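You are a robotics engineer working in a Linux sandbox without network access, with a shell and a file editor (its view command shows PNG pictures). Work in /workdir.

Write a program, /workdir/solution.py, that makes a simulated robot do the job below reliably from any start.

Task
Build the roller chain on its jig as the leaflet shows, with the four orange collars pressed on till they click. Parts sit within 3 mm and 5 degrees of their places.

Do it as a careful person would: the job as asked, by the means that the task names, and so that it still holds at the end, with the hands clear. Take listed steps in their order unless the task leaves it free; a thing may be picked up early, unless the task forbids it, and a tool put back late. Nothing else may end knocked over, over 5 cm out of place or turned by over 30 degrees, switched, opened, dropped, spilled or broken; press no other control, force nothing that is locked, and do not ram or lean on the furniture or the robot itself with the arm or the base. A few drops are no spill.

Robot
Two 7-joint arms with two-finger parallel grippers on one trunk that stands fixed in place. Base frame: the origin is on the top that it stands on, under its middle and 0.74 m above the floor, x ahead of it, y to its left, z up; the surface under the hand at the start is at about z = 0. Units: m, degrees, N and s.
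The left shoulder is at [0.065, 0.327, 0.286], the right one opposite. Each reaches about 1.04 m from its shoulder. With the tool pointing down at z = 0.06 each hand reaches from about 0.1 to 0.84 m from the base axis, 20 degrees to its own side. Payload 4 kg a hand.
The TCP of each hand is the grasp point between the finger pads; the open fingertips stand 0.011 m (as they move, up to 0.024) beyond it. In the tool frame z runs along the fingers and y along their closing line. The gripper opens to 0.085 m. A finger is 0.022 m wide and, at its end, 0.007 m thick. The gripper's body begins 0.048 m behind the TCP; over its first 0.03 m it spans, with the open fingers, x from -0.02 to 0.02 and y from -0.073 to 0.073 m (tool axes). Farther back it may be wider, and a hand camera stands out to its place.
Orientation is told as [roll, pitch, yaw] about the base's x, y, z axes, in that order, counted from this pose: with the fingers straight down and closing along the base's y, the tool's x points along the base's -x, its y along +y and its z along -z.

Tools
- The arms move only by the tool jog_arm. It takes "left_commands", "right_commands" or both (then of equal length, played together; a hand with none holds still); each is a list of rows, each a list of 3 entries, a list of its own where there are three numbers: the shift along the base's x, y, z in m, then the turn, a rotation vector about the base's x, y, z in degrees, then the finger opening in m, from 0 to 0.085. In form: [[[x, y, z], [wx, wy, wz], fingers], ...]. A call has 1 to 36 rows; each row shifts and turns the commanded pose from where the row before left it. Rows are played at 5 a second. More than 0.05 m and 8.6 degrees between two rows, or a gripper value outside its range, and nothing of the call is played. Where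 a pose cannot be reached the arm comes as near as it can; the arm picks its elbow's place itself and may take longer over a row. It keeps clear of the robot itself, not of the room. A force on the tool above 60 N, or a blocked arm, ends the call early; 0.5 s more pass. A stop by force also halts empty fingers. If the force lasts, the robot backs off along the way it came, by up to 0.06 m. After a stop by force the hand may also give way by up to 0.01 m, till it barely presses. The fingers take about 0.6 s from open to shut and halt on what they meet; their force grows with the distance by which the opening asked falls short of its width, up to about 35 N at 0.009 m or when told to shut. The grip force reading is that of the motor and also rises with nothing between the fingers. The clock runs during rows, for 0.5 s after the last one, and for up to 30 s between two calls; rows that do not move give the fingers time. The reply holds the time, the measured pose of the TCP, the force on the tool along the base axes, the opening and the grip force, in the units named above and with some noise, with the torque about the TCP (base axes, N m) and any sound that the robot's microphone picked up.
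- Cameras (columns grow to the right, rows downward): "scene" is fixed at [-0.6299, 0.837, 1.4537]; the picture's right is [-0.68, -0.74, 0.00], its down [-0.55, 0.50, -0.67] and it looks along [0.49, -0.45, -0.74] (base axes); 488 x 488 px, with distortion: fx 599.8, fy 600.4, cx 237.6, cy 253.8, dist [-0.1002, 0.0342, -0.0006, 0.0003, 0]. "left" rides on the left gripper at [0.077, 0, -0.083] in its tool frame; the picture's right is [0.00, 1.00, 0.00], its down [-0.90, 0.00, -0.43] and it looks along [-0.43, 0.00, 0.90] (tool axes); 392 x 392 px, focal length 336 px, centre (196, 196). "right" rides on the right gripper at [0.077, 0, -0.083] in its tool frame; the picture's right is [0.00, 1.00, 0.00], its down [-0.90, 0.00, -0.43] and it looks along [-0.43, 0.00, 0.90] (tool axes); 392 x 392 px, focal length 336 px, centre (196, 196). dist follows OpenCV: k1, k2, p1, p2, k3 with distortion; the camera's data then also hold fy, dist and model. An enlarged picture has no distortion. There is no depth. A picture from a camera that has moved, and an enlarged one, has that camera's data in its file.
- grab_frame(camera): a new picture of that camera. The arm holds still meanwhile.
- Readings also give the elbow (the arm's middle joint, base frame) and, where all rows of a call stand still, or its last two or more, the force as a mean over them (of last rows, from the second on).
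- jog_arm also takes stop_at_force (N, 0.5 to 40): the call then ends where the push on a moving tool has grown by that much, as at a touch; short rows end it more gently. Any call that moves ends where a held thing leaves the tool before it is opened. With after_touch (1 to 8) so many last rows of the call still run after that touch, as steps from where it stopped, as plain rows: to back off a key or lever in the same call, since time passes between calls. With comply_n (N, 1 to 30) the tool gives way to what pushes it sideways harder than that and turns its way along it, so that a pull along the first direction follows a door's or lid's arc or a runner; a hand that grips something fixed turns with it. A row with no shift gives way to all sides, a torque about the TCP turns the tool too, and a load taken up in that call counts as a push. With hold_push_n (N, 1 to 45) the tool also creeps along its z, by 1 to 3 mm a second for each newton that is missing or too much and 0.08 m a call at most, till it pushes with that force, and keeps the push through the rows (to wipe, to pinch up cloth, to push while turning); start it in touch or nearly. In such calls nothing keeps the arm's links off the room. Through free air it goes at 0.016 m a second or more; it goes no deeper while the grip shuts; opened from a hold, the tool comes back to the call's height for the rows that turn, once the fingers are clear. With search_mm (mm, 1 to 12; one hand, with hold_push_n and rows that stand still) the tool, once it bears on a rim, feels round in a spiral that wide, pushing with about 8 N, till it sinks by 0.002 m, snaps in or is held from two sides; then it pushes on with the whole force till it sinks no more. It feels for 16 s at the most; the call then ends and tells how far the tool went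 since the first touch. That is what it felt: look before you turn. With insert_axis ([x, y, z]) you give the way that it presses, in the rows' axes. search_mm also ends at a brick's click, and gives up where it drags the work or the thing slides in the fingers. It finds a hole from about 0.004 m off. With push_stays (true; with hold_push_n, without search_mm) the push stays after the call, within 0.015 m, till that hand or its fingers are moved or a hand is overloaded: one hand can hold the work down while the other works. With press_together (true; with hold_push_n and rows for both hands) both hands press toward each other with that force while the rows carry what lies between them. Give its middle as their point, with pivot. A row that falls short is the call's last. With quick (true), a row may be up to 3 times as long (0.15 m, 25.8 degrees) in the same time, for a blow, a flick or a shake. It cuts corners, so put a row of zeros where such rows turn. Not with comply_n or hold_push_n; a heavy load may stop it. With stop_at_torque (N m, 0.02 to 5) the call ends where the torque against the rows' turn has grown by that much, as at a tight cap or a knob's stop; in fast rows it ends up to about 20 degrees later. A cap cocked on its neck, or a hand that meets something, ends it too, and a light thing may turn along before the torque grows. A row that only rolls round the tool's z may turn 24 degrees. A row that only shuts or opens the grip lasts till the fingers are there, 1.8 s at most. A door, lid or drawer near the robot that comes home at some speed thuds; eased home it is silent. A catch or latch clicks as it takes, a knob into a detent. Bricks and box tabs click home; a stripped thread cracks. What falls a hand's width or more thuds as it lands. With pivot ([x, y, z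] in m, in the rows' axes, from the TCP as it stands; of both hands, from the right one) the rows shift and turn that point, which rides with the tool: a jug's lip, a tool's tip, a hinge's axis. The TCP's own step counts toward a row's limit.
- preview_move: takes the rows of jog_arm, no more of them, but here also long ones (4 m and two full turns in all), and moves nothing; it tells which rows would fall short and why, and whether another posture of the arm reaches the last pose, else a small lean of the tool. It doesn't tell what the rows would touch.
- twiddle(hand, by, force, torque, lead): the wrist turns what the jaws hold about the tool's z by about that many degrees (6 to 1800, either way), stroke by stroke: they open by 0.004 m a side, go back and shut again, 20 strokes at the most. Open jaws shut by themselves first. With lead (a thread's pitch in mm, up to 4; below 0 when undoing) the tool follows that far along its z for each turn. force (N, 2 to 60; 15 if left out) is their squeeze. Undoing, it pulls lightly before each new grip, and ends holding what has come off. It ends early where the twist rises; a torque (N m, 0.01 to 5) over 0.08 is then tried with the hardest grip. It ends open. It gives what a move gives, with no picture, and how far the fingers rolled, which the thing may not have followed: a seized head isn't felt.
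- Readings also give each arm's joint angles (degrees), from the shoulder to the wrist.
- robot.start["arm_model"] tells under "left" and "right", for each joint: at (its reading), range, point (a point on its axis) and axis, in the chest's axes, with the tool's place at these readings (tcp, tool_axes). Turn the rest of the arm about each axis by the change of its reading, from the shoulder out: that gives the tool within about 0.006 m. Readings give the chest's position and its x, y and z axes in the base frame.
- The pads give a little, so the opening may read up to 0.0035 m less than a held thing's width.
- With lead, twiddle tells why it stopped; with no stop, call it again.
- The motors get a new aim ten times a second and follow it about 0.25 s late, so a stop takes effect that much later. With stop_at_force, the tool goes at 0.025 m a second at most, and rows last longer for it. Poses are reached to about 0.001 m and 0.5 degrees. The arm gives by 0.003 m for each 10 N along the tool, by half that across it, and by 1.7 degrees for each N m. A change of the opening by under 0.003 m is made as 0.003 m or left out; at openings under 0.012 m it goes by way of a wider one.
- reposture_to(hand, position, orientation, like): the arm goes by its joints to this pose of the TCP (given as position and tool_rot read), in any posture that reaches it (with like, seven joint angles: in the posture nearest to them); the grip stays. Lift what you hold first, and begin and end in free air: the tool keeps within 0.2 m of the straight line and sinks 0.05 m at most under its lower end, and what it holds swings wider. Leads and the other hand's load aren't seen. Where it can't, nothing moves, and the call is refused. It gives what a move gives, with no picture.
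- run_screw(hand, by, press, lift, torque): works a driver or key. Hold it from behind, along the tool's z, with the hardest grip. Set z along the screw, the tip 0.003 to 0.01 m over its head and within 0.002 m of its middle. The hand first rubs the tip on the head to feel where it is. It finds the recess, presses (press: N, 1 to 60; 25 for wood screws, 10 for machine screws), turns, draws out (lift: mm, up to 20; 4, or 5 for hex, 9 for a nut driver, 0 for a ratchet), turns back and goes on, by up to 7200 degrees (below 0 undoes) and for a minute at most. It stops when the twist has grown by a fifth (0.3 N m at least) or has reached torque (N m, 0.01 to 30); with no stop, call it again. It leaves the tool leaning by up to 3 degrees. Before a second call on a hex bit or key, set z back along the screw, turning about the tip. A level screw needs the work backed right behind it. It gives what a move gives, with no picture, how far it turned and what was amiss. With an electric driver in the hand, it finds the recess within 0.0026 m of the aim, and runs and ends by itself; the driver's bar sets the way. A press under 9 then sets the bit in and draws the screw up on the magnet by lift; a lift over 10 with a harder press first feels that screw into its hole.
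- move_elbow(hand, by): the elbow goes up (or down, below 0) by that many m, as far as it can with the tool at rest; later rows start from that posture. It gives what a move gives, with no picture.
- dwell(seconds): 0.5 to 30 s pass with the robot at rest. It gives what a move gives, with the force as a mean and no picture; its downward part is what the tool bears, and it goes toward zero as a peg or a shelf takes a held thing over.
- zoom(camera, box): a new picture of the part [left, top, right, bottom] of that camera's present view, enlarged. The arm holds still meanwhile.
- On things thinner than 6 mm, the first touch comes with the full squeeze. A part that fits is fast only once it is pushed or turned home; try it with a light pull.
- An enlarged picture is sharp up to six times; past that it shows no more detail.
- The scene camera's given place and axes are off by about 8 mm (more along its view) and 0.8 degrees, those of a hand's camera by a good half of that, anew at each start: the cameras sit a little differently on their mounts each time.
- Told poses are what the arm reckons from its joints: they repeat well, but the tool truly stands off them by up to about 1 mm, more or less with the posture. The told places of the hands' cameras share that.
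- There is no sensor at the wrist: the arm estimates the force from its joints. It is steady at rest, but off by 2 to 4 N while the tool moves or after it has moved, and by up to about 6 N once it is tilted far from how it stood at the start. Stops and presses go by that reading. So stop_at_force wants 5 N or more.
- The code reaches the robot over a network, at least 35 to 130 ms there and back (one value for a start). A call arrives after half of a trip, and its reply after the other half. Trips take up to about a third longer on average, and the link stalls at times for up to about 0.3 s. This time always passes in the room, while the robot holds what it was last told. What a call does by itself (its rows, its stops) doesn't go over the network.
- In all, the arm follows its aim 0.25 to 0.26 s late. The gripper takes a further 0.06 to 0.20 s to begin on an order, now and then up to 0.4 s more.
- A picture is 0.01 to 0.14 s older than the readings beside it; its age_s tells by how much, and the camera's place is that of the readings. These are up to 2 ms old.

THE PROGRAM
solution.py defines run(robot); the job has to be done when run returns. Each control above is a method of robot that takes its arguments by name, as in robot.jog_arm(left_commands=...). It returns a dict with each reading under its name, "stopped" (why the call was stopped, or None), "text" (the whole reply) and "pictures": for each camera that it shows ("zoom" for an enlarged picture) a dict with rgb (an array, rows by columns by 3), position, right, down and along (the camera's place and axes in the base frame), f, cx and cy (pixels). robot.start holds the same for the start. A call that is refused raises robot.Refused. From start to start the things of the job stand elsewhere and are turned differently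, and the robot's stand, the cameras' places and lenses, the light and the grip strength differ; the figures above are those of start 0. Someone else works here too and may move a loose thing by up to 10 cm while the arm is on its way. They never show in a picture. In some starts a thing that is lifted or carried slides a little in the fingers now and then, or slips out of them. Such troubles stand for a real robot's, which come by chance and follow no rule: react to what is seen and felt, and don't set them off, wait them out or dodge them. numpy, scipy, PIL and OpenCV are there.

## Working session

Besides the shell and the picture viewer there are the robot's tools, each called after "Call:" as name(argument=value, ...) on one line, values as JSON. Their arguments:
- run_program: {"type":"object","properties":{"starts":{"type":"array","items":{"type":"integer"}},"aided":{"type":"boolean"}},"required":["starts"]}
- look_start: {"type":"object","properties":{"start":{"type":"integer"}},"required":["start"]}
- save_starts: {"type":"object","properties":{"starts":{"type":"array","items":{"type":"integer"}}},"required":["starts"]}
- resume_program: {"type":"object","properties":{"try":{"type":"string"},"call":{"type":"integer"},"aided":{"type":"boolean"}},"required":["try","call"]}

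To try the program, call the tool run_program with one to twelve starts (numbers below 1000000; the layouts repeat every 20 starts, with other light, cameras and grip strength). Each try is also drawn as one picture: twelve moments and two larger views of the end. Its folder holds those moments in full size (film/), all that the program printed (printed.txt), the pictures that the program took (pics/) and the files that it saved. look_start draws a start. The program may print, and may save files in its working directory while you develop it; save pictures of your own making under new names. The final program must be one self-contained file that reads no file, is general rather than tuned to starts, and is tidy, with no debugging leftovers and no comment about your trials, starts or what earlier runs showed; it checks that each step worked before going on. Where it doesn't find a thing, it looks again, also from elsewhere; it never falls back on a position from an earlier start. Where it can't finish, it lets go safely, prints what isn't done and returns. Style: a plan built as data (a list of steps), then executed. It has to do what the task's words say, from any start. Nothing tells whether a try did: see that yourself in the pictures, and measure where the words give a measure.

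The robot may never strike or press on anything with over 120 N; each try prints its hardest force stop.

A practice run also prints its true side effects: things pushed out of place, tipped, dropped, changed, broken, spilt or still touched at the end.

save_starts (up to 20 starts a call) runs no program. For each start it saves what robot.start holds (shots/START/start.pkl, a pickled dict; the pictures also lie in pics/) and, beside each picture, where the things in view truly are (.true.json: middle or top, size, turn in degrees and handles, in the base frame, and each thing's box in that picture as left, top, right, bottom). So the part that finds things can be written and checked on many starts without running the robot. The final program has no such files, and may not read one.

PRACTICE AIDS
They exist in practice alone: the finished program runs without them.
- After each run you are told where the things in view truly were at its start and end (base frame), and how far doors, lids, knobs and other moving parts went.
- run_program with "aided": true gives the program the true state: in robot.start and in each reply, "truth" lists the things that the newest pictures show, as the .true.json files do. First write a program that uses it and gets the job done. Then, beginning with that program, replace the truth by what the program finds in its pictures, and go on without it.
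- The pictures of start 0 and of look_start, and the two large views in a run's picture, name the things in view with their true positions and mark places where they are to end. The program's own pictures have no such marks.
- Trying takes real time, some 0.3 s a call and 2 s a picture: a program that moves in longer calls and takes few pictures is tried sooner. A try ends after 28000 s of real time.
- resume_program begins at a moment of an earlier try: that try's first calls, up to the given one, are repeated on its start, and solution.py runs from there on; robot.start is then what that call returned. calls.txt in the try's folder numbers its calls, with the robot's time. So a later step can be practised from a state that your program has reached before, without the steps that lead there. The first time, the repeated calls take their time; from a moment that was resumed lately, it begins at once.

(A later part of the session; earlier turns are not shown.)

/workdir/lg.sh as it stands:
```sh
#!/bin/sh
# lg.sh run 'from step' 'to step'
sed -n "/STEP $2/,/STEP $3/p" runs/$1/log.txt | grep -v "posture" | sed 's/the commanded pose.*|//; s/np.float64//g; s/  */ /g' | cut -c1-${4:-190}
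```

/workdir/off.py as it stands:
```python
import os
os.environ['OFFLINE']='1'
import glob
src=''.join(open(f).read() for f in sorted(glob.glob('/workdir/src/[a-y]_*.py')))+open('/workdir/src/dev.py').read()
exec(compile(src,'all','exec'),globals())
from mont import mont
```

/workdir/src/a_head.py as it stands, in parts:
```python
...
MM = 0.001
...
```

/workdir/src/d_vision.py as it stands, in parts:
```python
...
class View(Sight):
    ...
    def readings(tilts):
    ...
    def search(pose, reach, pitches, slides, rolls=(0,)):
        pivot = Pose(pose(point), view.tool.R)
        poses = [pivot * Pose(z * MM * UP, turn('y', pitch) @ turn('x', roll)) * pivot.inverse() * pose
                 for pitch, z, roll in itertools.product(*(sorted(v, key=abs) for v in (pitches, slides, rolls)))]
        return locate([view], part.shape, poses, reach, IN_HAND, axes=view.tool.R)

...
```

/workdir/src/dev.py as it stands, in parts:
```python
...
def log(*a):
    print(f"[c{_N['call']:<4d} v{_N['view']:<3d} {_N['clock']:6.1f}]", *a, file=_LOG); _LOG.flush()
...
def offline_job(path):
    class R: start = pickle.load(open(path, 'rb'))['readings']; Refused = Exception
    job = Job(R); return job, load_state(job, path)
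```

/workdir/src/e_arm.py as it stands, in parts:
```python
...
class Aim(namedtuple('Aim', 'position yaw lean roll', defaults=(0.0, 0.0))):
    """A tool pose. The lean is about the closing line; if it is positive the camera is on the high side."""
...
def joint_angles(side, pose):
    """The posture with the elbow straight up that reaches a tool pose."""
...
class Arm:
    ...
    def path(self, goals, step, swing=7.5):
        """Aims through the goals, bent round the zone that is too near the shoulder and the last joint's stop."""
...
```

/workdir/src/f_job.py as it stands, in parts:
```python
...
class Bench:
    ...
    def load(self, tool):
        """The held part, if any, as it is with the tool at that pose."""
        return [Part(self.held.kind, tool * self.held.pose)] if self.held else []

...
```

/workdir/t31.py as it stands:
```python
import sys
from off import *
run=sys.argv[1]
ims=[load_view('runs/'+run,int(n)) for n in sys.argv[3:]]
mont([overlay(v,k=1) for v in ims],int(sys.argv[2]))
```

```bash
cd /workdir && ./lg.sh 031_start76 'upper plate 3-4' 'xxx' 170 | grep -v 'ELBOW\|route' | head -90; python3 t31.py 031_start76 3 $(grep -m1 -n 'met something' runs/031_start76/log.txt | sed 's/.*v\([0-9]*\) .*/\1/' | awk '{print $1-4, $1-3, $1-2, $1-1, $1, $1+1}')
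```

```text
[c302 v109 678.7] STEP upper plate 3-4 186
[c302 v109 678.7] grasp 51.4 left <[128.6, -13.8, 38.9] y-124.2 l-24.0 r0.0> tilt 0 [0.0, 0.0, 2.0] 28.0 44.0 204
[c305 v110 706.3] pinpoint [123.9, -20.3, 19.9] 56.2 0.9 err[-0.1, -0.3, -0.1] tilt 0
[c307 v111 708.3] pinpoint [124.2, -19.7, 20.2] 56.1 0.83 err[0.2, 0.3, 0.2] tilt 0
[c308 v111 711.4] at [0.5, -0.1, 0.5] [128.3, -13.5, 38.9]
[c309 v111 712.9] gripped 28.0 32.5 [2.6, -0.1, -0.6]
[c310 v111 715.1] seating 18.2 <[270.8, 377.6, 76.7] y-90.2 l-24.1 r-0.0>
[c311 v111 720.2] > jog_arm INJECTED drop | [260.3, 247.0, 109.7]
[c311 v111 720.2] RETRY upper plate 3-4 the left arm was stopped: INJECTED drop
[c321 v115 735.6] search outer plate [([259.0, 292.8, 73.6], 89), ([281.1, 297.0, 73.7], 85), ([283.3, 249.9, 45.8], 85), ([281.0, 280.9, 73.7], 85)] 255
[c323 v116 767.6] identify [259.0, 292.8, 73.6] [((0.95), 89, [259.1, 287.1, 74.0]), ((0.94), 84, [282.4, 288.2, 61.0]), ((0.93), 89, [258.8, 290.2, 61.3])]
[c327 v117 781.0] triangulate 0.74 [258.6, 288.0, 48.8] 89 foot 34.8 err[-11.4, 18.0, -10.2] tilt 0
[c327 v117 781.0] grasp 551.1 left <[258.8, 265.2, 66.6] y90.3 l-15.0 r0.0> tilt 89 [-18.0, 0.0, 2.0] 4.0 20.0 376
[c329 v118 814.3] pinpoint [258.8, 286.8, 48.8] tilt 88 0.83 err[-11.2, 16.8, -10.2] tilt 0
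[c331 v119 816.0] pinpoint [258.5, 286.6, 48.8] tilt 88 0.83 err[-11.5, 16.6, -10.2] tilt 0
[c332 v119 818.5] > jog_arm stopped in row 8 (left hand): the force on the tool changed by as much as was asked; [258.8, 263.4, 87.5]
[c332 v119 818.5] RETRY upper plate 3-4 the fingers met something beside the outer plate
[c334 v119 821.5] grasp 640.9 left <[258.6, 262.8, 66.4] y90.1 l-18.0 r0.0> tilt 88 [-18.0, 0.0, 2.0] 4.0 12.0 485
[c336 v120 852.8] pinpoint [258.8, 286.4, 48.8] tilt 88 0.83 err[-11.2, 16.4, -10.2] tilt 0
[c338 v121 854.6] pinpoint [258.6, 286.4, 48.8] tilt 88 0.83 err[-11.4, 16.4, -10.2] tilt 0
[c339 v121 857.0] > jog_arm stopped in row 8 (left hand): the force on the tool changed by as much as was asked; [259.2, 262.2, 87.9]
[c339 v121 857.0] RETRY upper plate 3-4 the fingers met something beside the outer plate
[c341 v121 860.0] grasp 788.5 left <[258.6, 281.0, 62.4] y-89.9 l-42.0 r0.0> tilt 88 [-18.0, 0.0, 2.0] 4.0 12.0 565
[c343 v122 896.2] pinpoint [258.3, 279.4, 48.7] tilt 89 0.88 err[-11.7, 9.4, -10.3] tilt 0
[c345 v123 897.9] pinpoint [258.5, 287.6, 48.7] tilt 90 0.83 err[-11.5, 17.6, -10.3] tilt 0
[c346 v123 900.6] > jog_arm stopped in row 9 (left hand): the force on the tool changed by as much as was asked; [258.8, 282.8, 86.5]
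[c346 v123 900.6] RETRY upper plate 3-4 the fingers met something beside the outer plate
[c348 v123 903.5] grasp 821.2 left <[258.3, 324.2, 63.1] y-89.7 l-42.0 r0.0> tilt 90 [18.0, 0.0, 2.0] 4.0 20.0 639
[c350 v124 934.9] pinpoint [258.6, 287.9, 48.7] tilt 92 0.93 err[-11.4, 17.9, -10.3] tilt 0
[c352 v125 936.6] pinpoint [258.8, 309.3, 48.7] tilt 91 0.9 err[-11.2, 39.3, -10.3] tilt 0
[c353 v125 939.9] > jog_arm stopped in row 12 (left hand): the force on the tool changed by as much as was asked; [258.4, 345.0, 86.9]
[c353 v125 939.9] RETRY upper plate 3-4 the fingers met something beside the outer plate
[c355 v125 942.9] grasp 684.2 left <[258.8, 312.7, 65.9] y90.1 l-27.0 r0.0> tilt 91 [18.0, 0.0, 2.0] 4.0 12.0 706
[c357 v126 979.1] pinpoint [258.9, 307.9, 48.7] tilt 90 0.78 err[-11.1, 37.9, -10.3] tilt 0
[c359 v127 980.7] pinpoint [258.8, 307.6, 48.7] tilt 89 0.78 err[-11.2, 37.6, -10.3] tilt 0
[c360 v127 983.4] > jog_arm stopped in row 9 (left hand): the force on the tool changed by as much as was asked; [258.9, 311.4, 83.9]
[c360 v127 983.4] RETRY upper plate 3-4 the fingers met something beside the outer plate
[c362 v127 986.5] grasp 630.8 left <[258.8, 329.0, 65.4] y-90.0 l-30.0 r0.0> tilt 89 [18.0, 0.0, 2.0] 4.0 12.0 761
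[c364 v128 1022.7] pinpoint [258.5, 299.6, 48.6] tilt 90 0.87 err[-11.5, 29.6, -10.4] tilt 0
[c366 v129 1024.4] pinpoint [258.4, 300.1, 48.5] tilt 91 0.83 err[-11.6, 30.1, -10.5] tilt 0
[c367 v129 1027.0] > jog_arm stopped in row 9 (left hand): the force on the tool changed by as much as was asked; [258.5, 321.5, 83.7]
[c367 v129 1027.0] RETRY upper plate 3-4 the fingers met something beside the outer plate
[c369 v129 1030.2] grasp 863.2 left <[258.3, 308.6, 65.7] y90.5 l-30.0 r0.0> tilt 91 [18.0, 0.0, 2.0] 4.0 20.0 811
[c371 v130 1066.4] pinpoint [259.2, 298.9, 48.5] tilt 90 0.81 err[-10.8, 28.9, -10.5] tilt 0
[c373 v131 1068.1] pinpoint [258.9, 299.8, 48.6] tilt 89 0.81 err[-11.1, 29.8, -10.4] tilt 0
[c374 v131 1070.7] > jog_arm stopped in row 9 (left hand): the force on the tool changed by as much as was asked; [258.2, 309.1, 83.9]
[c374 v131 1070.7] RETRY upper plate 3-4 the fingers met something beside the outer plate
[c376 v131 1073.9] grasp 974.9 left <[258.9, 333.2, 65.6] y-89.9 l-30.0 r0.0> tilt 89 [18.0, 0.0, 2.0] 4.0 20.0 859
[c378 v132 1110.1] pinpoint [258.9, 307.6, 48.5] tilt 91 0.85 err[-11.1, 37.6, -10.5] tilt 0
[c380 v133 1111.7] pinpoint [258.7, 309.1, 48.5] tilt 91 0.92 err[-11.3, 39.1, -10.5] tilt 0
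[c381 v133 1114.3] > jog_arm stopped in row 8 (left hand): the force on the tool changed by as much as was asked; [257.7, 340.0, 85.9]
[c381 v133 1114.3] RETRY upper plate 3-4 the fingers met something beside the outer plate
[c383 v133 1117.5] RETRY upper plate 3-4 no outer plate is known that an arm can take
[c386 v133 1153.7] miss 3.2 <[258.5, 309.2, 191.1] y-89.9 l26.2 r0.2> <[257.7, 306.2, 191.9] y-90.0 l25.5 r0.0> [52.8, 5.8, 15.9, 132.8, 22.4, 59.8, -141.2]
[c391 v137 1155.1] search outer plate [([283.8, 247.4, 45.8], 83), ([287.2, 229.5, 17.8], 83), ([287.4, 275.1, 17.8], 83), ([259.0, 353.7, 17.5], 91)] 951
[c393 v138 1187.7] identify [283.8, 247.4, 45.8] [((0.95), 89, [281.7, 248.8, 73.5]), ((0.95), 89, [281.8, 238.8, 59.7]), ((0.43), 4, [280.3, 268.2, 62.3])]
[c395 v139 1203.2] triangulate 0.62 [281.9, 238.3, 45.8] 89 foot 31.0 err[11.9, -32.7, -13.2] tilt 0
[c395 v139 1203.2] grasp 457.2 left <[281.9, 219.3, 63.6] y90.1 l-3.0 r0.0> tilt 89 [-18.0, 0.0, 2.0] 4.0 20.0 1135
[c397 v140 1236.0] pinpoint [282.5, 245.8, 45.8] tilt 90 0.93 err[12.5, -25.2, -13.2] tilt 0
[c399 v141 1237.7] pinpoint [282.3, 247.7, 45.8] tilt 90 0.93 err[12.3, -23.3, -13.2] tilt 0
[c400 v141 1240.0] > jog_arm stopped in row 7 (left hand): the force on the tool changed by as much as was asked; [282.8, 227.3, 85.5]
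[c400 v141 1240.0] RETRY upper plate 3-4 the fingers met something beside the outer plate
[c402 v141 1243.0] grasp 524.4 right <[282.2, 271.6, 65.6] y-89.9 l0.0 r0.0> tilt 90 [18.0, 0.0, 2.0] 4.0 20.0 1302
[c405 v142 1283.7] pinpoint [282.1, 247.3, 45.8] tilt 91 0.71 err[12.1, -23.7, -13.2] tilt 0
[c405 v142 1283.7] RETRY upper plate 3-4 the outer plate is not where it was
[c412 v146 1288.5] search outer plate [([281.1, 262.0, 17.5], 91), ([259.8, 251.9, 73.8], 83), ([259.9, 290.4, 73.8], 83), ([252.7, 238.2, 17.8], 83)] 1344
[c414 v147 1320.6] identify [281.1, 262.0, 17.5] [((0.92), 80, [260.8, 249.8, 74.3]), ((0.91), 91, [281.6, 288.4, 59.8]), ((0.91), 80, [258.1, 252.8, 58.7])]
[c418 v148 1334.9] triangulate 0.73 [281.5, 290.5, 53.1] 91 foot 31.6 err[11.5, 19.5, -5.9] tilt 0
[c418 v148 1334.9] grasp 510.9 left <[281.6, 264.1, 75.2] y90.2 l-30.0 r0.0> tilt 91 [-18.0, 0.0, 2.0] 4.0 20.0 1511
[c421 v149 1375.8] pinpoint [282.2, 290.1, 53.1] tilt 91 0.9 err[12.2, 19.1, -5.9] tilt 0
[c423 v150 1377.4] pinpoint [282.1, 289.3, 53.0] tilt 91 0.9 err[12.1, 18.3, -6.0] tilt 0
[c424 v150 1380.5] > jog_arm stopped in row 11 (left hand): the force on the tool changed by as much as was asked; [282.6, 262.3, 87.7]
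[c424 v150 1380.5] RETRY upper plate 3-4 the fingers met something beside the outer plate
[c426 v150 1383.8] grasp 550.7 right <[281.9, 260.5, 73.8] y-90.4 l39.0 r0.0> tilt 91 [-18.0, 0.0, 2.0] 4.0 20.0 1648
[c429 v151 1426.6] pinpoint [282.8, 290.9, 53.0] tilt 91 0.85 err[12.8, 20.9, -6.0] tilt 0
[c431 v152 1428.3] pinpoint [282.6, 293.4, 53.0] tilt 91 0.88 err[12.6, 23.4, -6.0] tilt 0
[c432 v152 1431.6] > jog_arm stopped in row 12 (right hand): the force on the tool changed by as much as was asked; [283.5, 265.0, 86.6]
[c432 v152 1431.6] RETRY upper plate 3-4 the fingers met something beside the outer plate
[c434 v152 1435.0] grasp 546.2 left <[294.7, 293.4, 59.1] y-179.7 l-45.0 r0.0> tilt 91 [0.0, 0.0, 2.0] 77.5 85.0 1791
[c437 v153 1474.8] pinpoint [291.0, 290.8, 52.5] tilt 93 0.19 err[21.0, 19.8, -6.5] tilt 0
[c437 v153 1474.8] RETRY upper plate 3-4 the outer plate is not where it was
[c444 v157 1481.8] search outer plate [([258.6, 243.4, 59.8], 81), ([252.4, 296.4, 17.8], 81), ([282.7, 256.1, 73.4], 92), ([282.8, 290.1, 73.4], 92)] 1829
[c446 v158 1513.7] identify [258.6, 243.4, 59.8] [((0.95), 83, [281.9, 237.8, 59.9]), ((0.95), 83, [280.2, 240.9, 73.9]), ((0.43), 5, [259.9, 268.2, 63.9])]
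[c450 v159 1533.7] triangulate 0.59 [283.4, 237.4, 47.5] 83 foot 32.8 err[13.4, -33.6, -11.5] tilt 0
[c450 v159 1533.7] grasp 452.9 right <[283.3, 219.4, 67.3] y-90.3 l0.0 r0.0> tilt 83 [-18.0, 0.0, 2.0] 4.0 20.0 1996
[c453 v160 1574.3] pinpoint [282.9, 237.6, 46.6] tilt 86 0.35 err[12.9, -33.4, -12.4] tilt 0
[c453 v160 1574.3] RETRY upper plate 3-4 the outer plate is not where it was
[c455 v160 1576.8] TROUBLE upper plate 3-4 could not be put in place
[c456 v160 1581.9] rss 242 cpu 1996.406602655
```

```bash
cd /workdir && cat > t39.py <<'E'
from off import *
import re
job, idx = offline_job('runs/031_start62/' + sorted(os.listdir('runs/031_start62'), key=lambda f: (not f.startswith('state'), f))[0])
arm = job.arms['right']
def A(x, y, z, yaw, lean): return Aim(np.array([x, y, z]) * MM, yaw, lean)
for route in ([A(465, -2, 140, 150, 25.5), A(300, -2, 140, 150, 25.5), A(450, 8, 134.5, -29, 54)],
              [A(421, 115, 143, -180, 25.5), A(300, 115, 143, -180, 25.5), A(505, 20, 134.5, -58.8, 54)]):
    arm.aim = route[0]; arm.readings['right_joint angles'] = joint_angles('right', route[0].pose)
    print([(round(joint_angles('right', a.pose)[4]), round(joint_angles('right', a.pose)[5])) for a in arm.path(route[1:], 0.045)])
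# how often the wrist was found flipped, by batch
for b in ('022', '023', '028', '031'):
    n = f = 0
    for l in glob.glob(f'runs/{b}_start*/log.txt'):
        was = {}
        for line in open(l):
            m = re.search(r'posture (<.*?>) \[(.*?)\] \[(.*?)\]', line)
            if m:
                j = [float(v) for v in m[2].split()]; n += 1
                if j[5] < 0: f += 1; print('  ', l[5:16], line[:24], m[1], j)
    print(b, n, f)
E
python3 t39.py; grep -n 'v18[01] ' runs/031_start62/log.txt | sed 's/np.float64//g; s/  */ /g' | cut -c1-250 | head -20; python3 - <<'E'
import pickle,glob
d=pickle.load(open(sorted(glob.glob('/workdir/shots/*/start.pkl'))[0],'rb'))
print([j['range'] for j in d['arm_model']['right']['joints']] if 'joints' in d['arm_model']['right'] else d['arm_model']['right'])
E
```

```text
[(34, 51), (34, 51), (33, 52), (32, 52), (36, 49), (41, 45), (47, 41), (53, 37), (61, 32), (72, 27), (86, 23), (105, 19), (130, 17), (160, 17), (-172, 18), (-149, 22), (-130, 25), (-113, 29), (-99, 34), (-88, 39), (-78, 44), (-69, 50), (-62, 56), (-56, 62), (-51, 69), (-47, 76), (-43, 84), (-40, 91), (-38, 99)]
[(35, 44), (35, 45), (36, 46), (41, 40), (47, 34), (55, 28), (66, 21), (84, 15), (118, 10), (172, 9), (-149, 14), (-126, 20), (-110, 26), (-96, 33), (-85, 39), (-76, 47), (-68, 54), (-61, 62), (-56, 70), (-52, 79)]
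022 907 0
023 882 0
   028_start63 [c1103 v531 3911.1]      <[452.2, 437.1, 106.5] y60.0 l25.5 r-0.0> [-24.0, 42.0, 4.0, 92.0, 163.0, -70.0, -24.0]
   028_start63 [c1335 v648 4890.4]      <[373.5, 482.8, 107.2] y120.0 l25.5 r0.0> [-70.0, 33.0, -32.0, 119.0, 167.0, -38.0, -67.0]
   028_start78 [c469  v163 1171.0]      <[336.5, 587.6, 103.7] y120.1 l25.5 r-0.0> [-28.0, 43.0, 51.0, 110.0, 128.0, -74.0, -14.0]
   028_start78 [c516  v179 1350.5]      <[356.2, 540.2, 134.6] y-45.1 l45.0 r0.0> [-33.0, 48.0, -42.0, 103.0, -126.0, -90.0, 10.0]
   028_start78 [c525  v181 1368.1]      <[259.8, 411.5, 169.2] y-60.1 l-44.8 r-0.3> [-121.0, 55.0, -81.0, 132.0, -167.0, -48.0, 91.0]
028 1231 5
   031_start74 [c768  v271 2653.3]      <[288.4, 73.2, 103.8] y-150.0 l25.5 r0.0> [36.0, 37.0, -48.0, 123.0, -119.0, -62.0, 24.0]
   031_start62 [c511  v181 1389.2]      <[422.6, 24.6, 152.9] y150.1 l40.0 r0.0> [98.0, 49.0, 53.0, 96.0, -176.0, -47.0, 89.0]
   031_start62 [c524  v183 1460.2]      <[450.0, 8.1, 134.6] y-29.1 l54.0 r0.0> [10.0, 66.0, -25.0, 57.0, 160.0, -93.0, -52.0]
   031_start72 [c168  v65   481.4]      <[379.9, -69.3, 99.3] y-119.3 l54.0 r0.0> [69.0, 67.0, -8.0, 57.0, -137.0, -100.0, 35.0]
   031_start72 [c175  v67   495.0]      <[281.6, 110.9, 128.8] y-124.1 l-39.7 r-0.0> [-33.0, 50.0, -65.0, 124.0, -172.0, -38.0, 92.0]
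   031_start79 [c677  v255 2551.8]      <[505.4, 20.1, 134.4] y-58.9 l54.0 r-0.1> [28.0, 59.0, 30.0, 74.0, 109.0, -95.0, -40.0]
   031_start79 [c778  v269 2950.3]      <[329.2, -579.8, 340.3] y150.2 l0.0 r-0.1> [20.0, 26.0, 94.0, 94.0, 154.0, -88.0, -135.0]
031 974 7
426:[c506 v180 1345.6] pinpoint [325.7, 282.0, 7.6] tilt 90 0.84 err[0.7, 1.0, -0.4] tilt 90
427:[c507 v180 1348.7] at [0.0, -0.2, 0.2] [332.6, 270.8, 25.4]
428:[c508 v180 1350.1] gripped 14.7 34.6 [0.2, -3.2, 0.4]
429:[c509 v180 1352.2] seating inf None
430:[c510 v181 1352.2] held 0.75 108 moved [-0.0, 0.3, 0.0] [ 0.4 -0.2 -0.3] blend 0.0 err[1.1, 1.0, -0.5] tilt 90
431:[c510 v181 1352.2] clearing 96.7 <[422.8, 24.6, 34.0] y150.0 l40.0 r0.0> 107 tilt 104 842
432:[c511 v181 1389.2] posture <[422.6, 24.6, 152.9] y150.1 l40.0 r0.0> [ 98. 49. 53. 96. -176. -47. 89.] [ 67. 40. 0. 95. 47. 61. -126.] sag 0.051
433:[c512 v181 1391.2] ELBOW <[422.7, 24.3, 153.1] y150.3 l40.0 r0.1> [ 80. 40. 20. 96. -146. -54. 64.] [0.115, -0.062, 0.6048]
434:[c515 v181 1398.0] put [-0.3, -0.2, 0.5] err[-0.3, -0.2, -0.2] tilt 104
435:[c517 v181 1401.3] STRAIGHTEN [79.3, 51.0, 19.2, 98.1, -142.5, -43.8, 54.0]
436:[c520 v181 1420.3] posture <[400.3, 36.7, 144.9] y150.1 l25.4 r-0.0> [ 47. 39. -24. 94. 46. 63. -123.] [ 63. 36. 0. 94. 31. 55. -112.] sag 0.011
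{'at': [32.41, 14.86, -11.43, 84.49, 2.98, 80.97, 136.01], 'range': [[-175.0, 175.0], [-126.0, 126.0], [-175.0, 175.0], [2.0, 145.0], [-175.0, 175.0], [-117.0, 117.0], [-175.0, 175.0]], 'point': [[0.06, -0.33, -0.1283], [0.0629, -0.3345, 0.0], [0.1118, -0.311, 0.2034], [0.153, -0.2775, 0.407], [0.2969, -0.13, 0.3746], [0.3721, -0.0573, 0.3579], [0.372, -0.0573, 0.1905]], 'axis': [[0.0, 0.0, 1.0], [-0.536, 0.8442, 0.0], [-0.2165, -0.1375, -0.9666], [-0.6871, 0.7248, 0.0508], [-0.7111, -0.6852, 0.1573], [-0.6939, 0.72, -0.0005], [-0.0001, 0.0007, 1.0]], 'slides': [False, False, False, False, False, False, False], 'tcp': [0.372, -0.0574, 0.0484], 'tool_axes': [[-1.0, 0.0008, -0.0001], [0.0008, 1.0, -0.0007], [0.0001, -0.0007, -1.0]]}
```

```bash
cd /workdir && ./lg.sh 031_start74 'upper plate 1-2' 'collar 1' 190 | grep -v 'ELBOW\|route\|support' | head -100; grep -n 'identify\|triangulate' runs/027_start75/log.txt | sed 's/np.float64//g; s/  */ /g' | cut -c1-200; grep 'search' runs/027_start75/log.txt | cut -c1-200
```

```text
[c319 v120 875.2] STEP upper plate 1-2 597
[c319 v120 875.2] grasp 65.1 right <[157.7, -388.1, 36.8] y77.0 l-42.0 r0.0> tilt 0 [0.0, 0.0, 2.0] 28.0 44.0 714
[c323 v121 915.3] pinpoint [159.7, -376.5, 20.4] 77.9 0.38 err[-9.3, 0.5, 0.4] tilt 0
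[c323 v121 915.3] RETRY upper plate 1-2 the outer plate is not where it was
[c330 v125 921.3] search outer plate [([168.4, -376.3, 21.2], 1), ([182.5, -390.1, 17.7], 85), ([232.7, -347.1, 15.8], 13), ([211.9, -343.0, 6.2], 9)] 741
[c332 v126 951.9] identify [168.4, -376.3, 21.2] [((0.96), 0, [168.4, -376.5, 21.3]), ((0.96), 0, [168.4, -376.5, 21.3]), ((0.6), 100, [180.2, -383.9, 18.2])]
[c334 v127 960.0] triangulate 0.97 [168.5, -376.5, 21.7] 0 foot 19.6 err[-0.5, 0.5, -0.3] tilt 0
[c334 v127 960.0] grasp 134.8 right <[172.8, -375.9, 29.6] y-172.5 l-30.0 r0.0> tilt 0 [0.0, 0.0, 2.0] 77.5 85.0 861
[c338 v128 999.5] pinpoint [169.3, -376.7, 20.6] 97.3 0.81 err[0.3, 0.3, 0.6] tilt 0
[c340 v129 1001.6] pinpoint [169.2, -376.3, 20.3] 97.3 0.77 err[0.2, 0.7, 0.3] tilt 0
[c341 v129 1004.8] at [0.1, -0.1, 0.2] [173.4, -375.7, 29.5]
[c342 v129 1006.4] gripped 78.1 22.1 [2.7, 2.3, 0.5]
[c343 v129 1008.6] seating inf None
[c344 v130 1008.6] held 0.76 130 moved [-1.3, -0.2, -0.1] [ 0. -0.7 -0. ] blend 0.0 err[-0.5, 0.0, 0.1] tilt 0
[c344 v130 1008.6] clearing 54.8 <[382.5, -100.2, 15.7] y-180.0 l-8.0 r0.0> 193 tilt 21 904
[c345 v130 1042.4] > jog_arm INJECTED drop | [208.4, -329.3, 100.6]
[c345 v130 1042.4] RETRY upper plate 1-2 the right arm was stopped: INJECTED drop
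[c353 v134 1051.7] search outer plate [([168.6, -377.5, 21.1], 1), ([231.6, -348.3, 19.6], 16), ([228.4, -374.0, 17.5], 91), ([176.4, -350.4, 17.3], 96)] 923
[c355 v135 1072.7] identify [168.6, -377.5, 21.1] [((0.96), 0, [168.7, -377.3, 21.0]), ((0.96), 0, [168.7, -377.3, 21.0]), ((0.63), 99, [179.3, -378.0, 14.5])]
[c359 v136 1091.1] triangulate 0.95 [168.9, -377.2, 21.8] 1 foot 19.5 err[-0.1, -0.2, -0.2] tilt 0
[c359 v136 1091.1] grasp 135.1 right <[173.1, -376.6, 29.7] y-172.5 l-30.0 r0.0> tilt 1 [0.0, 0.0, 2.0] 77.5 85.0 1050
[c361 v137 1127.0] pinpoint [169.2, -377.1, 20.4] 97.4 0.82 err[0.2, -0.1, 0.4] tilt 0
[c363 v138 1129.2] pinpoint [169.3, -377.1, 20.3] 97.4 0.78 err[0.3, -0.1, 0.3] tilt 0
[c364 v138 1132.3] at [0.3, 0.1, -0.0] [173.5, -376.6, 29.5]
[c365 v138 1133.9] gripped 78.1 23.0 [2.6, 1.0, -0.6]
[c366 v138 1136.1] seating inf None
[c367 v139 1136.1] held 0.75 130 moved [-0.7, -0.2, 0.5] [-0.5 -0.7 0.2] blend 0.0 err[-0.1, -0.3, -0.4] tilt 0
[c367 v139 1136.1] clearing 54.8 <[382.3, -100.2, 16.4] y-180.0 l-8.0 r0.0> 194 tilt 21 1096
[c370 v139 1175.6] put [0.1, -0.5, 0.3] err[0.1, 0.5, -0.3] tilt 22
[c374 v140 1182.0] identify [380.1, -100.5, 7.7] [((0.96), 0, [381.3, -101.0, 2.0]), ((0.96), 0, [381.3, -101.0, 2.0]), ((0.55), 88, [370.8, -87.9, 13.8])]
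[c376 v141 1194.8] triangulate 0.94 [381.4, -101.0, 0.8] 1 foot -1.5 err[-0.6, 0.0, -1.2] tilt 0
[c376 v141 1194.8] grasp 3.5 right <[381.4, -101.0, 23.8] y-90.9 l0.0 r0.0> tilt 1 [0.0, 0.0, 2.0] 28.0 44.0 1106
[c378 v142 1200.3] pinpoint [381.6, -101.2, -0.1] 89.2 0.96 err[-0.4, -0.2, -0.1] tilt 0
[c380 v143 1202.7] pinpoint [381.3, -101.0, 0.3] 89.2 0.93 err[-0.7, -0.0, 0.3] tilt 0
[c381 v143 1205.4] at [0.1, 0.1, -0.4] [381.3, -101.1, 23.8]
[c382 v143 1207.0] gripped 28.0 28.6 [1.3, -0.8, -0.3]
[c383 v143 1209.3] seating 1.0 <[270.1, -30.1, 80.7] y-89.8 l0.1 r-0.0>
[c385 v144 1211.8] held 0.91 124 moved [-0.0, -0.1, 0.4] [-0.1 -0.2 0.2] blend 0.0 err[-0.5, -0.1, 0.3] tilt 0
[c388 v146 1215.0] held 0.91 124 moved [-0.1, 0.0, 0.2] [-0. -0.2 0. ] blend 0.1 err[-0.1, -0.1, -0.5] tilt 0
[c389 v146 1217.0] start [0.2, 0.2, 11.3] [1.9, 0.3, -1.8]
[c390 v146 1220.2] end [-0.1, 0.1, 0.2] [0.6, -0.2, -0.6] [0.06, 0.17, -0.15] 28.0 False
[c394 v147 1225.2] inspect 0.91 115 [0.2, 0.1, -0.2] 0.7 0.0 err[-0.1, -0.1, 0.3] tilt 0
[c394 v147 1225.2] STEP upper plate 3-4 1107
[c394 v147 1225.2] grasp 144.4 right <[252.4, -361.0, 21.7] y-172.6 l-18.0 r0.0> tilt 90 [0.0, 0.0, 2.0] 77.5 85.0 1122
[c396 v148 1243.4] pinpoint [249.3, -361.6, 13.5] tilt 89 0.23 err[18.3, -13.6, -7.5] tilt 17
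[c396 v148 1243.4] RETRY upper plate 3-4 the outer plate is not where it was
[c403 v152 1249.6] search outer plate [([238.2, -332.0, 17.5], 90), ([231.2, -348.1, 18.7], 15), ([228.6, -374.9, 29.7], 85), ([218.1, -357.2, 20.7], 2)] 1142
[c407 v153 1276.0] identify [238.2, -332.0, 17.5] [((0.89), 17, [231.2, -348.1, 20.3]), ((0.89), 17, [231.2, -348.1, 20.4]), ((0.69), 87, [249.4, -362.3, 17.4])]
[c407 v153 1276.0] STRAIGHTEN [103.3, -19.7, 145.6, 141.3, -11.9, 40.3, 142.5]
[c411 v154 1297.2] triangulate 0.89 [231.2, -348.1, 20.3] 17 foot 7.4 err[0.2, -0.1, -0.7] tilt 17
[c411 v154 1297.2] grasp 108.1 right <[229.8, -343.8, 34.3] y108.2 l-27.0 r0.0> tilt 17 [18.0, 0.0, 2.0] 28.0 44.0 1226
[c413 v155 1333.3] pinpoint [231.7, -348.5, 21.6] tilt 17 0.83 err[0.7, -0.5, 0.6] tilt 17
[c415 v156 1335.2] pinpoint [231.7, -348.7, 21.5] tilt 17 0.83 err[0.7, -0.7, 0.5] tilt 17
[c416 v156 1339.1] at [-0.5, -0.1, 0.5] [230.3, -344.4, 34.8]
[c417 v156 1340.7] gripped 28.0 29.0 [1.2, -1.9, -2.0]
[c418 v156 1342.3] > jog_arm stopped in row 6 (right hand): the held thing left the tool; [229.6, -345.0, 63.7]
[c418 v156 1342.3] RETRY upper plate 3-4 the right arm was stopped: stopped in row 6 (right hand): the held thing left the tool; the commanded pose is now the measured one
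[c426 v160 1351.9] search outer plate [([237.3, -331.2, 17.6], 88), ([231.1, -349.0, 17.3], 13), ([224.6, -367.8, 17.6], 87), ([249.5, -367.8, 28.6], 88)] 1246
[c428 v161 1373.3] identify [237.3, -331.2, 17.6] [((0.84), 15, [231.3, -349.1, 19.7]), ((0.84), 15, [231.3, -349.1, 19.7]), ((0.53), 90, [243.0, -347.1, 13.2])]
[c433 v162 1394.3] triangulate 0.78 [231.4, -349.0, 20.5] 16 foot 8.0 err[0.4, -0.0, -0.5] tilt 17
[c433 v162 1394.3] grasp 111.6 right <[230.0, -344.5, 34.3] y107.5 l-27.0 r0.0> tilt 16 [18.0, 0.0, 2.0] 28.0 44.0 1343
[c434 v162 1430.6] STRAIGHTEN [83.7, -13.1, 117.3, 93.1, 11.6, 81.2, 2.2]
[c438 v163 1441.5] pinpoint [231.4, -349.4, 22.0] tilt 17 0.82 err[0.4, -0.4, 1.0] tilt 17
[c440 v164 1443.5] pinpoint [231.6, -349.8, 22.1] tilt 17 0.81 err[0.6, -0.8, 1.1] tilt 17
[c441 v164 1447.4] at [-0.1, 0.3, -0.0] [230.2, -345.7, 35.0]
[c442 v164 1449.0] gripped 28.0 28.8 [1.3, -1.1, -0.9]
[c443 v164 1451.2] seating 46.5 <[271.0, 69.4, 73.0] y-87.4 l-44.0 r-5.4>
[c444 v164 1452.8] > jog_arm stopped in row 5 (right hand): the held thing left the tool; [233.4, -310.3, 110.0]
[c444 v164 1452.8] RETRY upper plate 3-4 the right arm was stopped: stopped in row 5 (right hand): the held thing left the tool; the commanded pose is now the measured one
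[c452 v168 1462.7] search outer plate [([251.6, -374.9, 14.5], 5), ([257.9, -356.5, 8.5], 5), ([239.8, -347.1, 29.4], 94)] 1359
[c454 v169 1479.9] identify [251.6, -374.9, 14.5] [((0.8), 28, [249.0, -372.8, 17.8]), ((0.8), 28, [249.0, -372.8, 17.6]), ((0.63), 92, [255.5, -374.2, 24.3])]
[c458 v170 1495.8] triangulate 0.78 [249.1, -372.9, 16.5] 27 foot 0.8 err[0.1, 0.1, 0.5] tilt 28
[c458 v170 1495.8] grasp 124.2 right <[251.2, -370.6, 23.7] y-134.6 l-21.0 r0.0> tilt 27 [0.0, 0.0, 2.0] 77.5 85.0 1440
[c460 v171 1531.3] pinpoint [248.8, -373.1, 15.8] tilt 28 0.87 err[-0.2, -0.1, -0.2] tilt 28
[c462 v172 1533.4] pinpoint [248.6, -372.8, 15.9] tilt 28 0.87 err[-0.4, 0.2, -0.1] tilt 28
[c463 v172 1537.1] at [-0.1, -0.1, -0.4] [250.8, -370.6, 23.9]
[c464 v172 1538.9] gripped 73.6 3.8 [-1.6, 3.8, 5.7]
[c465 v172 1541.1] seating inf None
[c465 v172 1541.1] RETRY upper plate 3-4 the fingers do not hold the outer plate
[c468 v172 1546.6] RETRY upper plate 3-4 the outer plate has left the fingers
[c475 v176 1552.8] search outer plate [([271.3, -379.8, 29.6], 88), ([245.3, -352.0, 17.6], 88), ([234.8, -374.6, 17.2], 87), ([251.0, -373.4, 5.7], 3)] 1457
[c479 v177 1581.9] identify [271.3, -379.8, 29.6] [((0.81), 27, [250.7, -373.5, 17.4]), ((0.81), 27, [250.7, -373.5, 17.4]), ((0.65), 95, [254.3, -374.5, 32.2])]
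[c479 v177 1581.9] STRAIGHTEN [-127.8, -16.7, -144.9, 138.8, 24.3, 38.0, -128.3]
[c483 v178 1602.6] triangulate 0.83 [250.6, -373.5, 16.1] 26 foot 0.8 err[-0.4, -0.5, 1.1] tilt 27
[c483 v178 1602.6] grasp 144.3 left <[254.5, -369.7, 22.0] y44.9 l39.0 r0.0> tilt 26 [0.0, 0.0, 2.0] 77.5 85.0 1542
[c488 v179 1647.6] pinpoint [251.0, -373.7, 16.1] tilt 27 0.85 err[-0.0, -0.7, 1.1] tilt 27
[c490 v180 1649.7] pinpoint [250.8, -373.7, 16.1] tilt 27 0.84 err[-0.2, -0.7, 1.1] tilt 27
[c491 v180 1653.5] at [0.5, -0.1, 0.2] [254.6, -369.8, 22.9]
[c492 v180 1655.1] gripped 72.0 2.2 [1.3, 5.6, 5.3]
[c492 v180 1655.1] RETRY upper plate 3-4 the fingers do not hold the outer plate
[c500 v184 1663.9] search outer plate [([272.8, -379.2, 17.6], 88), ([247.3, -354.0, 29.6], 88), ([256.9, -395.3, 17.6], 87), ([252.8, -374.6, 6.8], 7)] 1562
[c502 v185 1686.0] identify [272.8, -379.2, 17.6] [((0.83), 27, [252.6, -374.9, 16.7]), ((0.67), 87, [258.0, -374.0, 29.7]), ((0.67), 94, [253.9, -376.2, 25.5])]
[c504 v186 1693.8] triangulate 0.83 [252.3, -374.7, 15.0] 25 foot 0.5 err[0.3, 0.3, -0.0] tilt 26
[c504 v186 1693.8] grasp 170.6 right <[276.4, -394.4, 26.3] y140.7 l-27.0 r0.0> tilt 25 [-18.0, 0.0, 2.0] 28.0 36.0 1649
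[c509 v187 1735.2] pinpoint [251.8, -374.7, 14.7] tilt 26 0.87 err[-0.2, 0.3, -0.3] tilt 26
[c511 v188 1737.1] pinpoint [252.2, -374.8, 15.2] tilt 26 0.87 err[0.2, 0.2, 0.2] tilt 26
[c512 v188 1741.0] > jog_arm stopped in row 14 (right hand): the force on the tool changed by as much as was asked; [276.7, -394.5, 31.8]
[c512 v188 1741.0] RETRY upper plate 3-4 the fingers met something beside the outer plate
[c514 v188 1745.9] grasp 168.8 right <[272.4, -391.2, 28.2] y141.1 l-9.0 r0.0> tilt 26 [-18.0, 0.0, 2.0] 28.0 44.0 1722
[c516 v189 1777.8] pinpoint [252.3, -374.9, 15.6] tilt 26 0.87 err[0.3, 0.1, 0.6] tilt 26
10:[c12 v6 1046.7] identify [270.9, -202.7, 17.9] [((0.93), 89, [267.8, -204.2, 15.1]), ((0.91), 89, [267.4, -204.4, 19.0]), ((0.71), 90, [261.5, -206.4, 20.8])]
12:[c14 v7 1053.5] triangulate 0.81 [269.2, -203.7, 14.7] 89 foot -0.0 err[-1.8, 0.3, -3.3] tilt 90
27:[c32 v11 1135.8] identify [330.0, 49.5, 14.4] [((0.82), 92, [338.1, 48.9, 13.9]), ((0.82), 92, [338.4, 49.3, 22.6]), ((0.0), 5, [343.6, 38.4, -2.2])]
29:[c34 v12 1142.4] triangulate 0.83 [338.6, 49.2, 15.2] 92 foot 1.5 err[-0.4, -0.8, 1.2] tilt 90
44:[c53 v16 1223.1] identify [400.5, -430.0, 11.0] [((0.95), 1, [400.1, -426.7, 2.7]), ((0.95), 1, [400.1, -426.7, 2.7]), ((0.53), 86, [385.2, -437.3, 22.7])]
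46:[c55 v17 1229.7] triangulate 0.96 [400.1, -426.7, 3.2] 1 foot 0.9 err[0.1, 1.3, 1.2] tilt 0
[c10   v5   1036.4]   search outer plate [([270.9, -202.7, 17.9], 90)] 55
```

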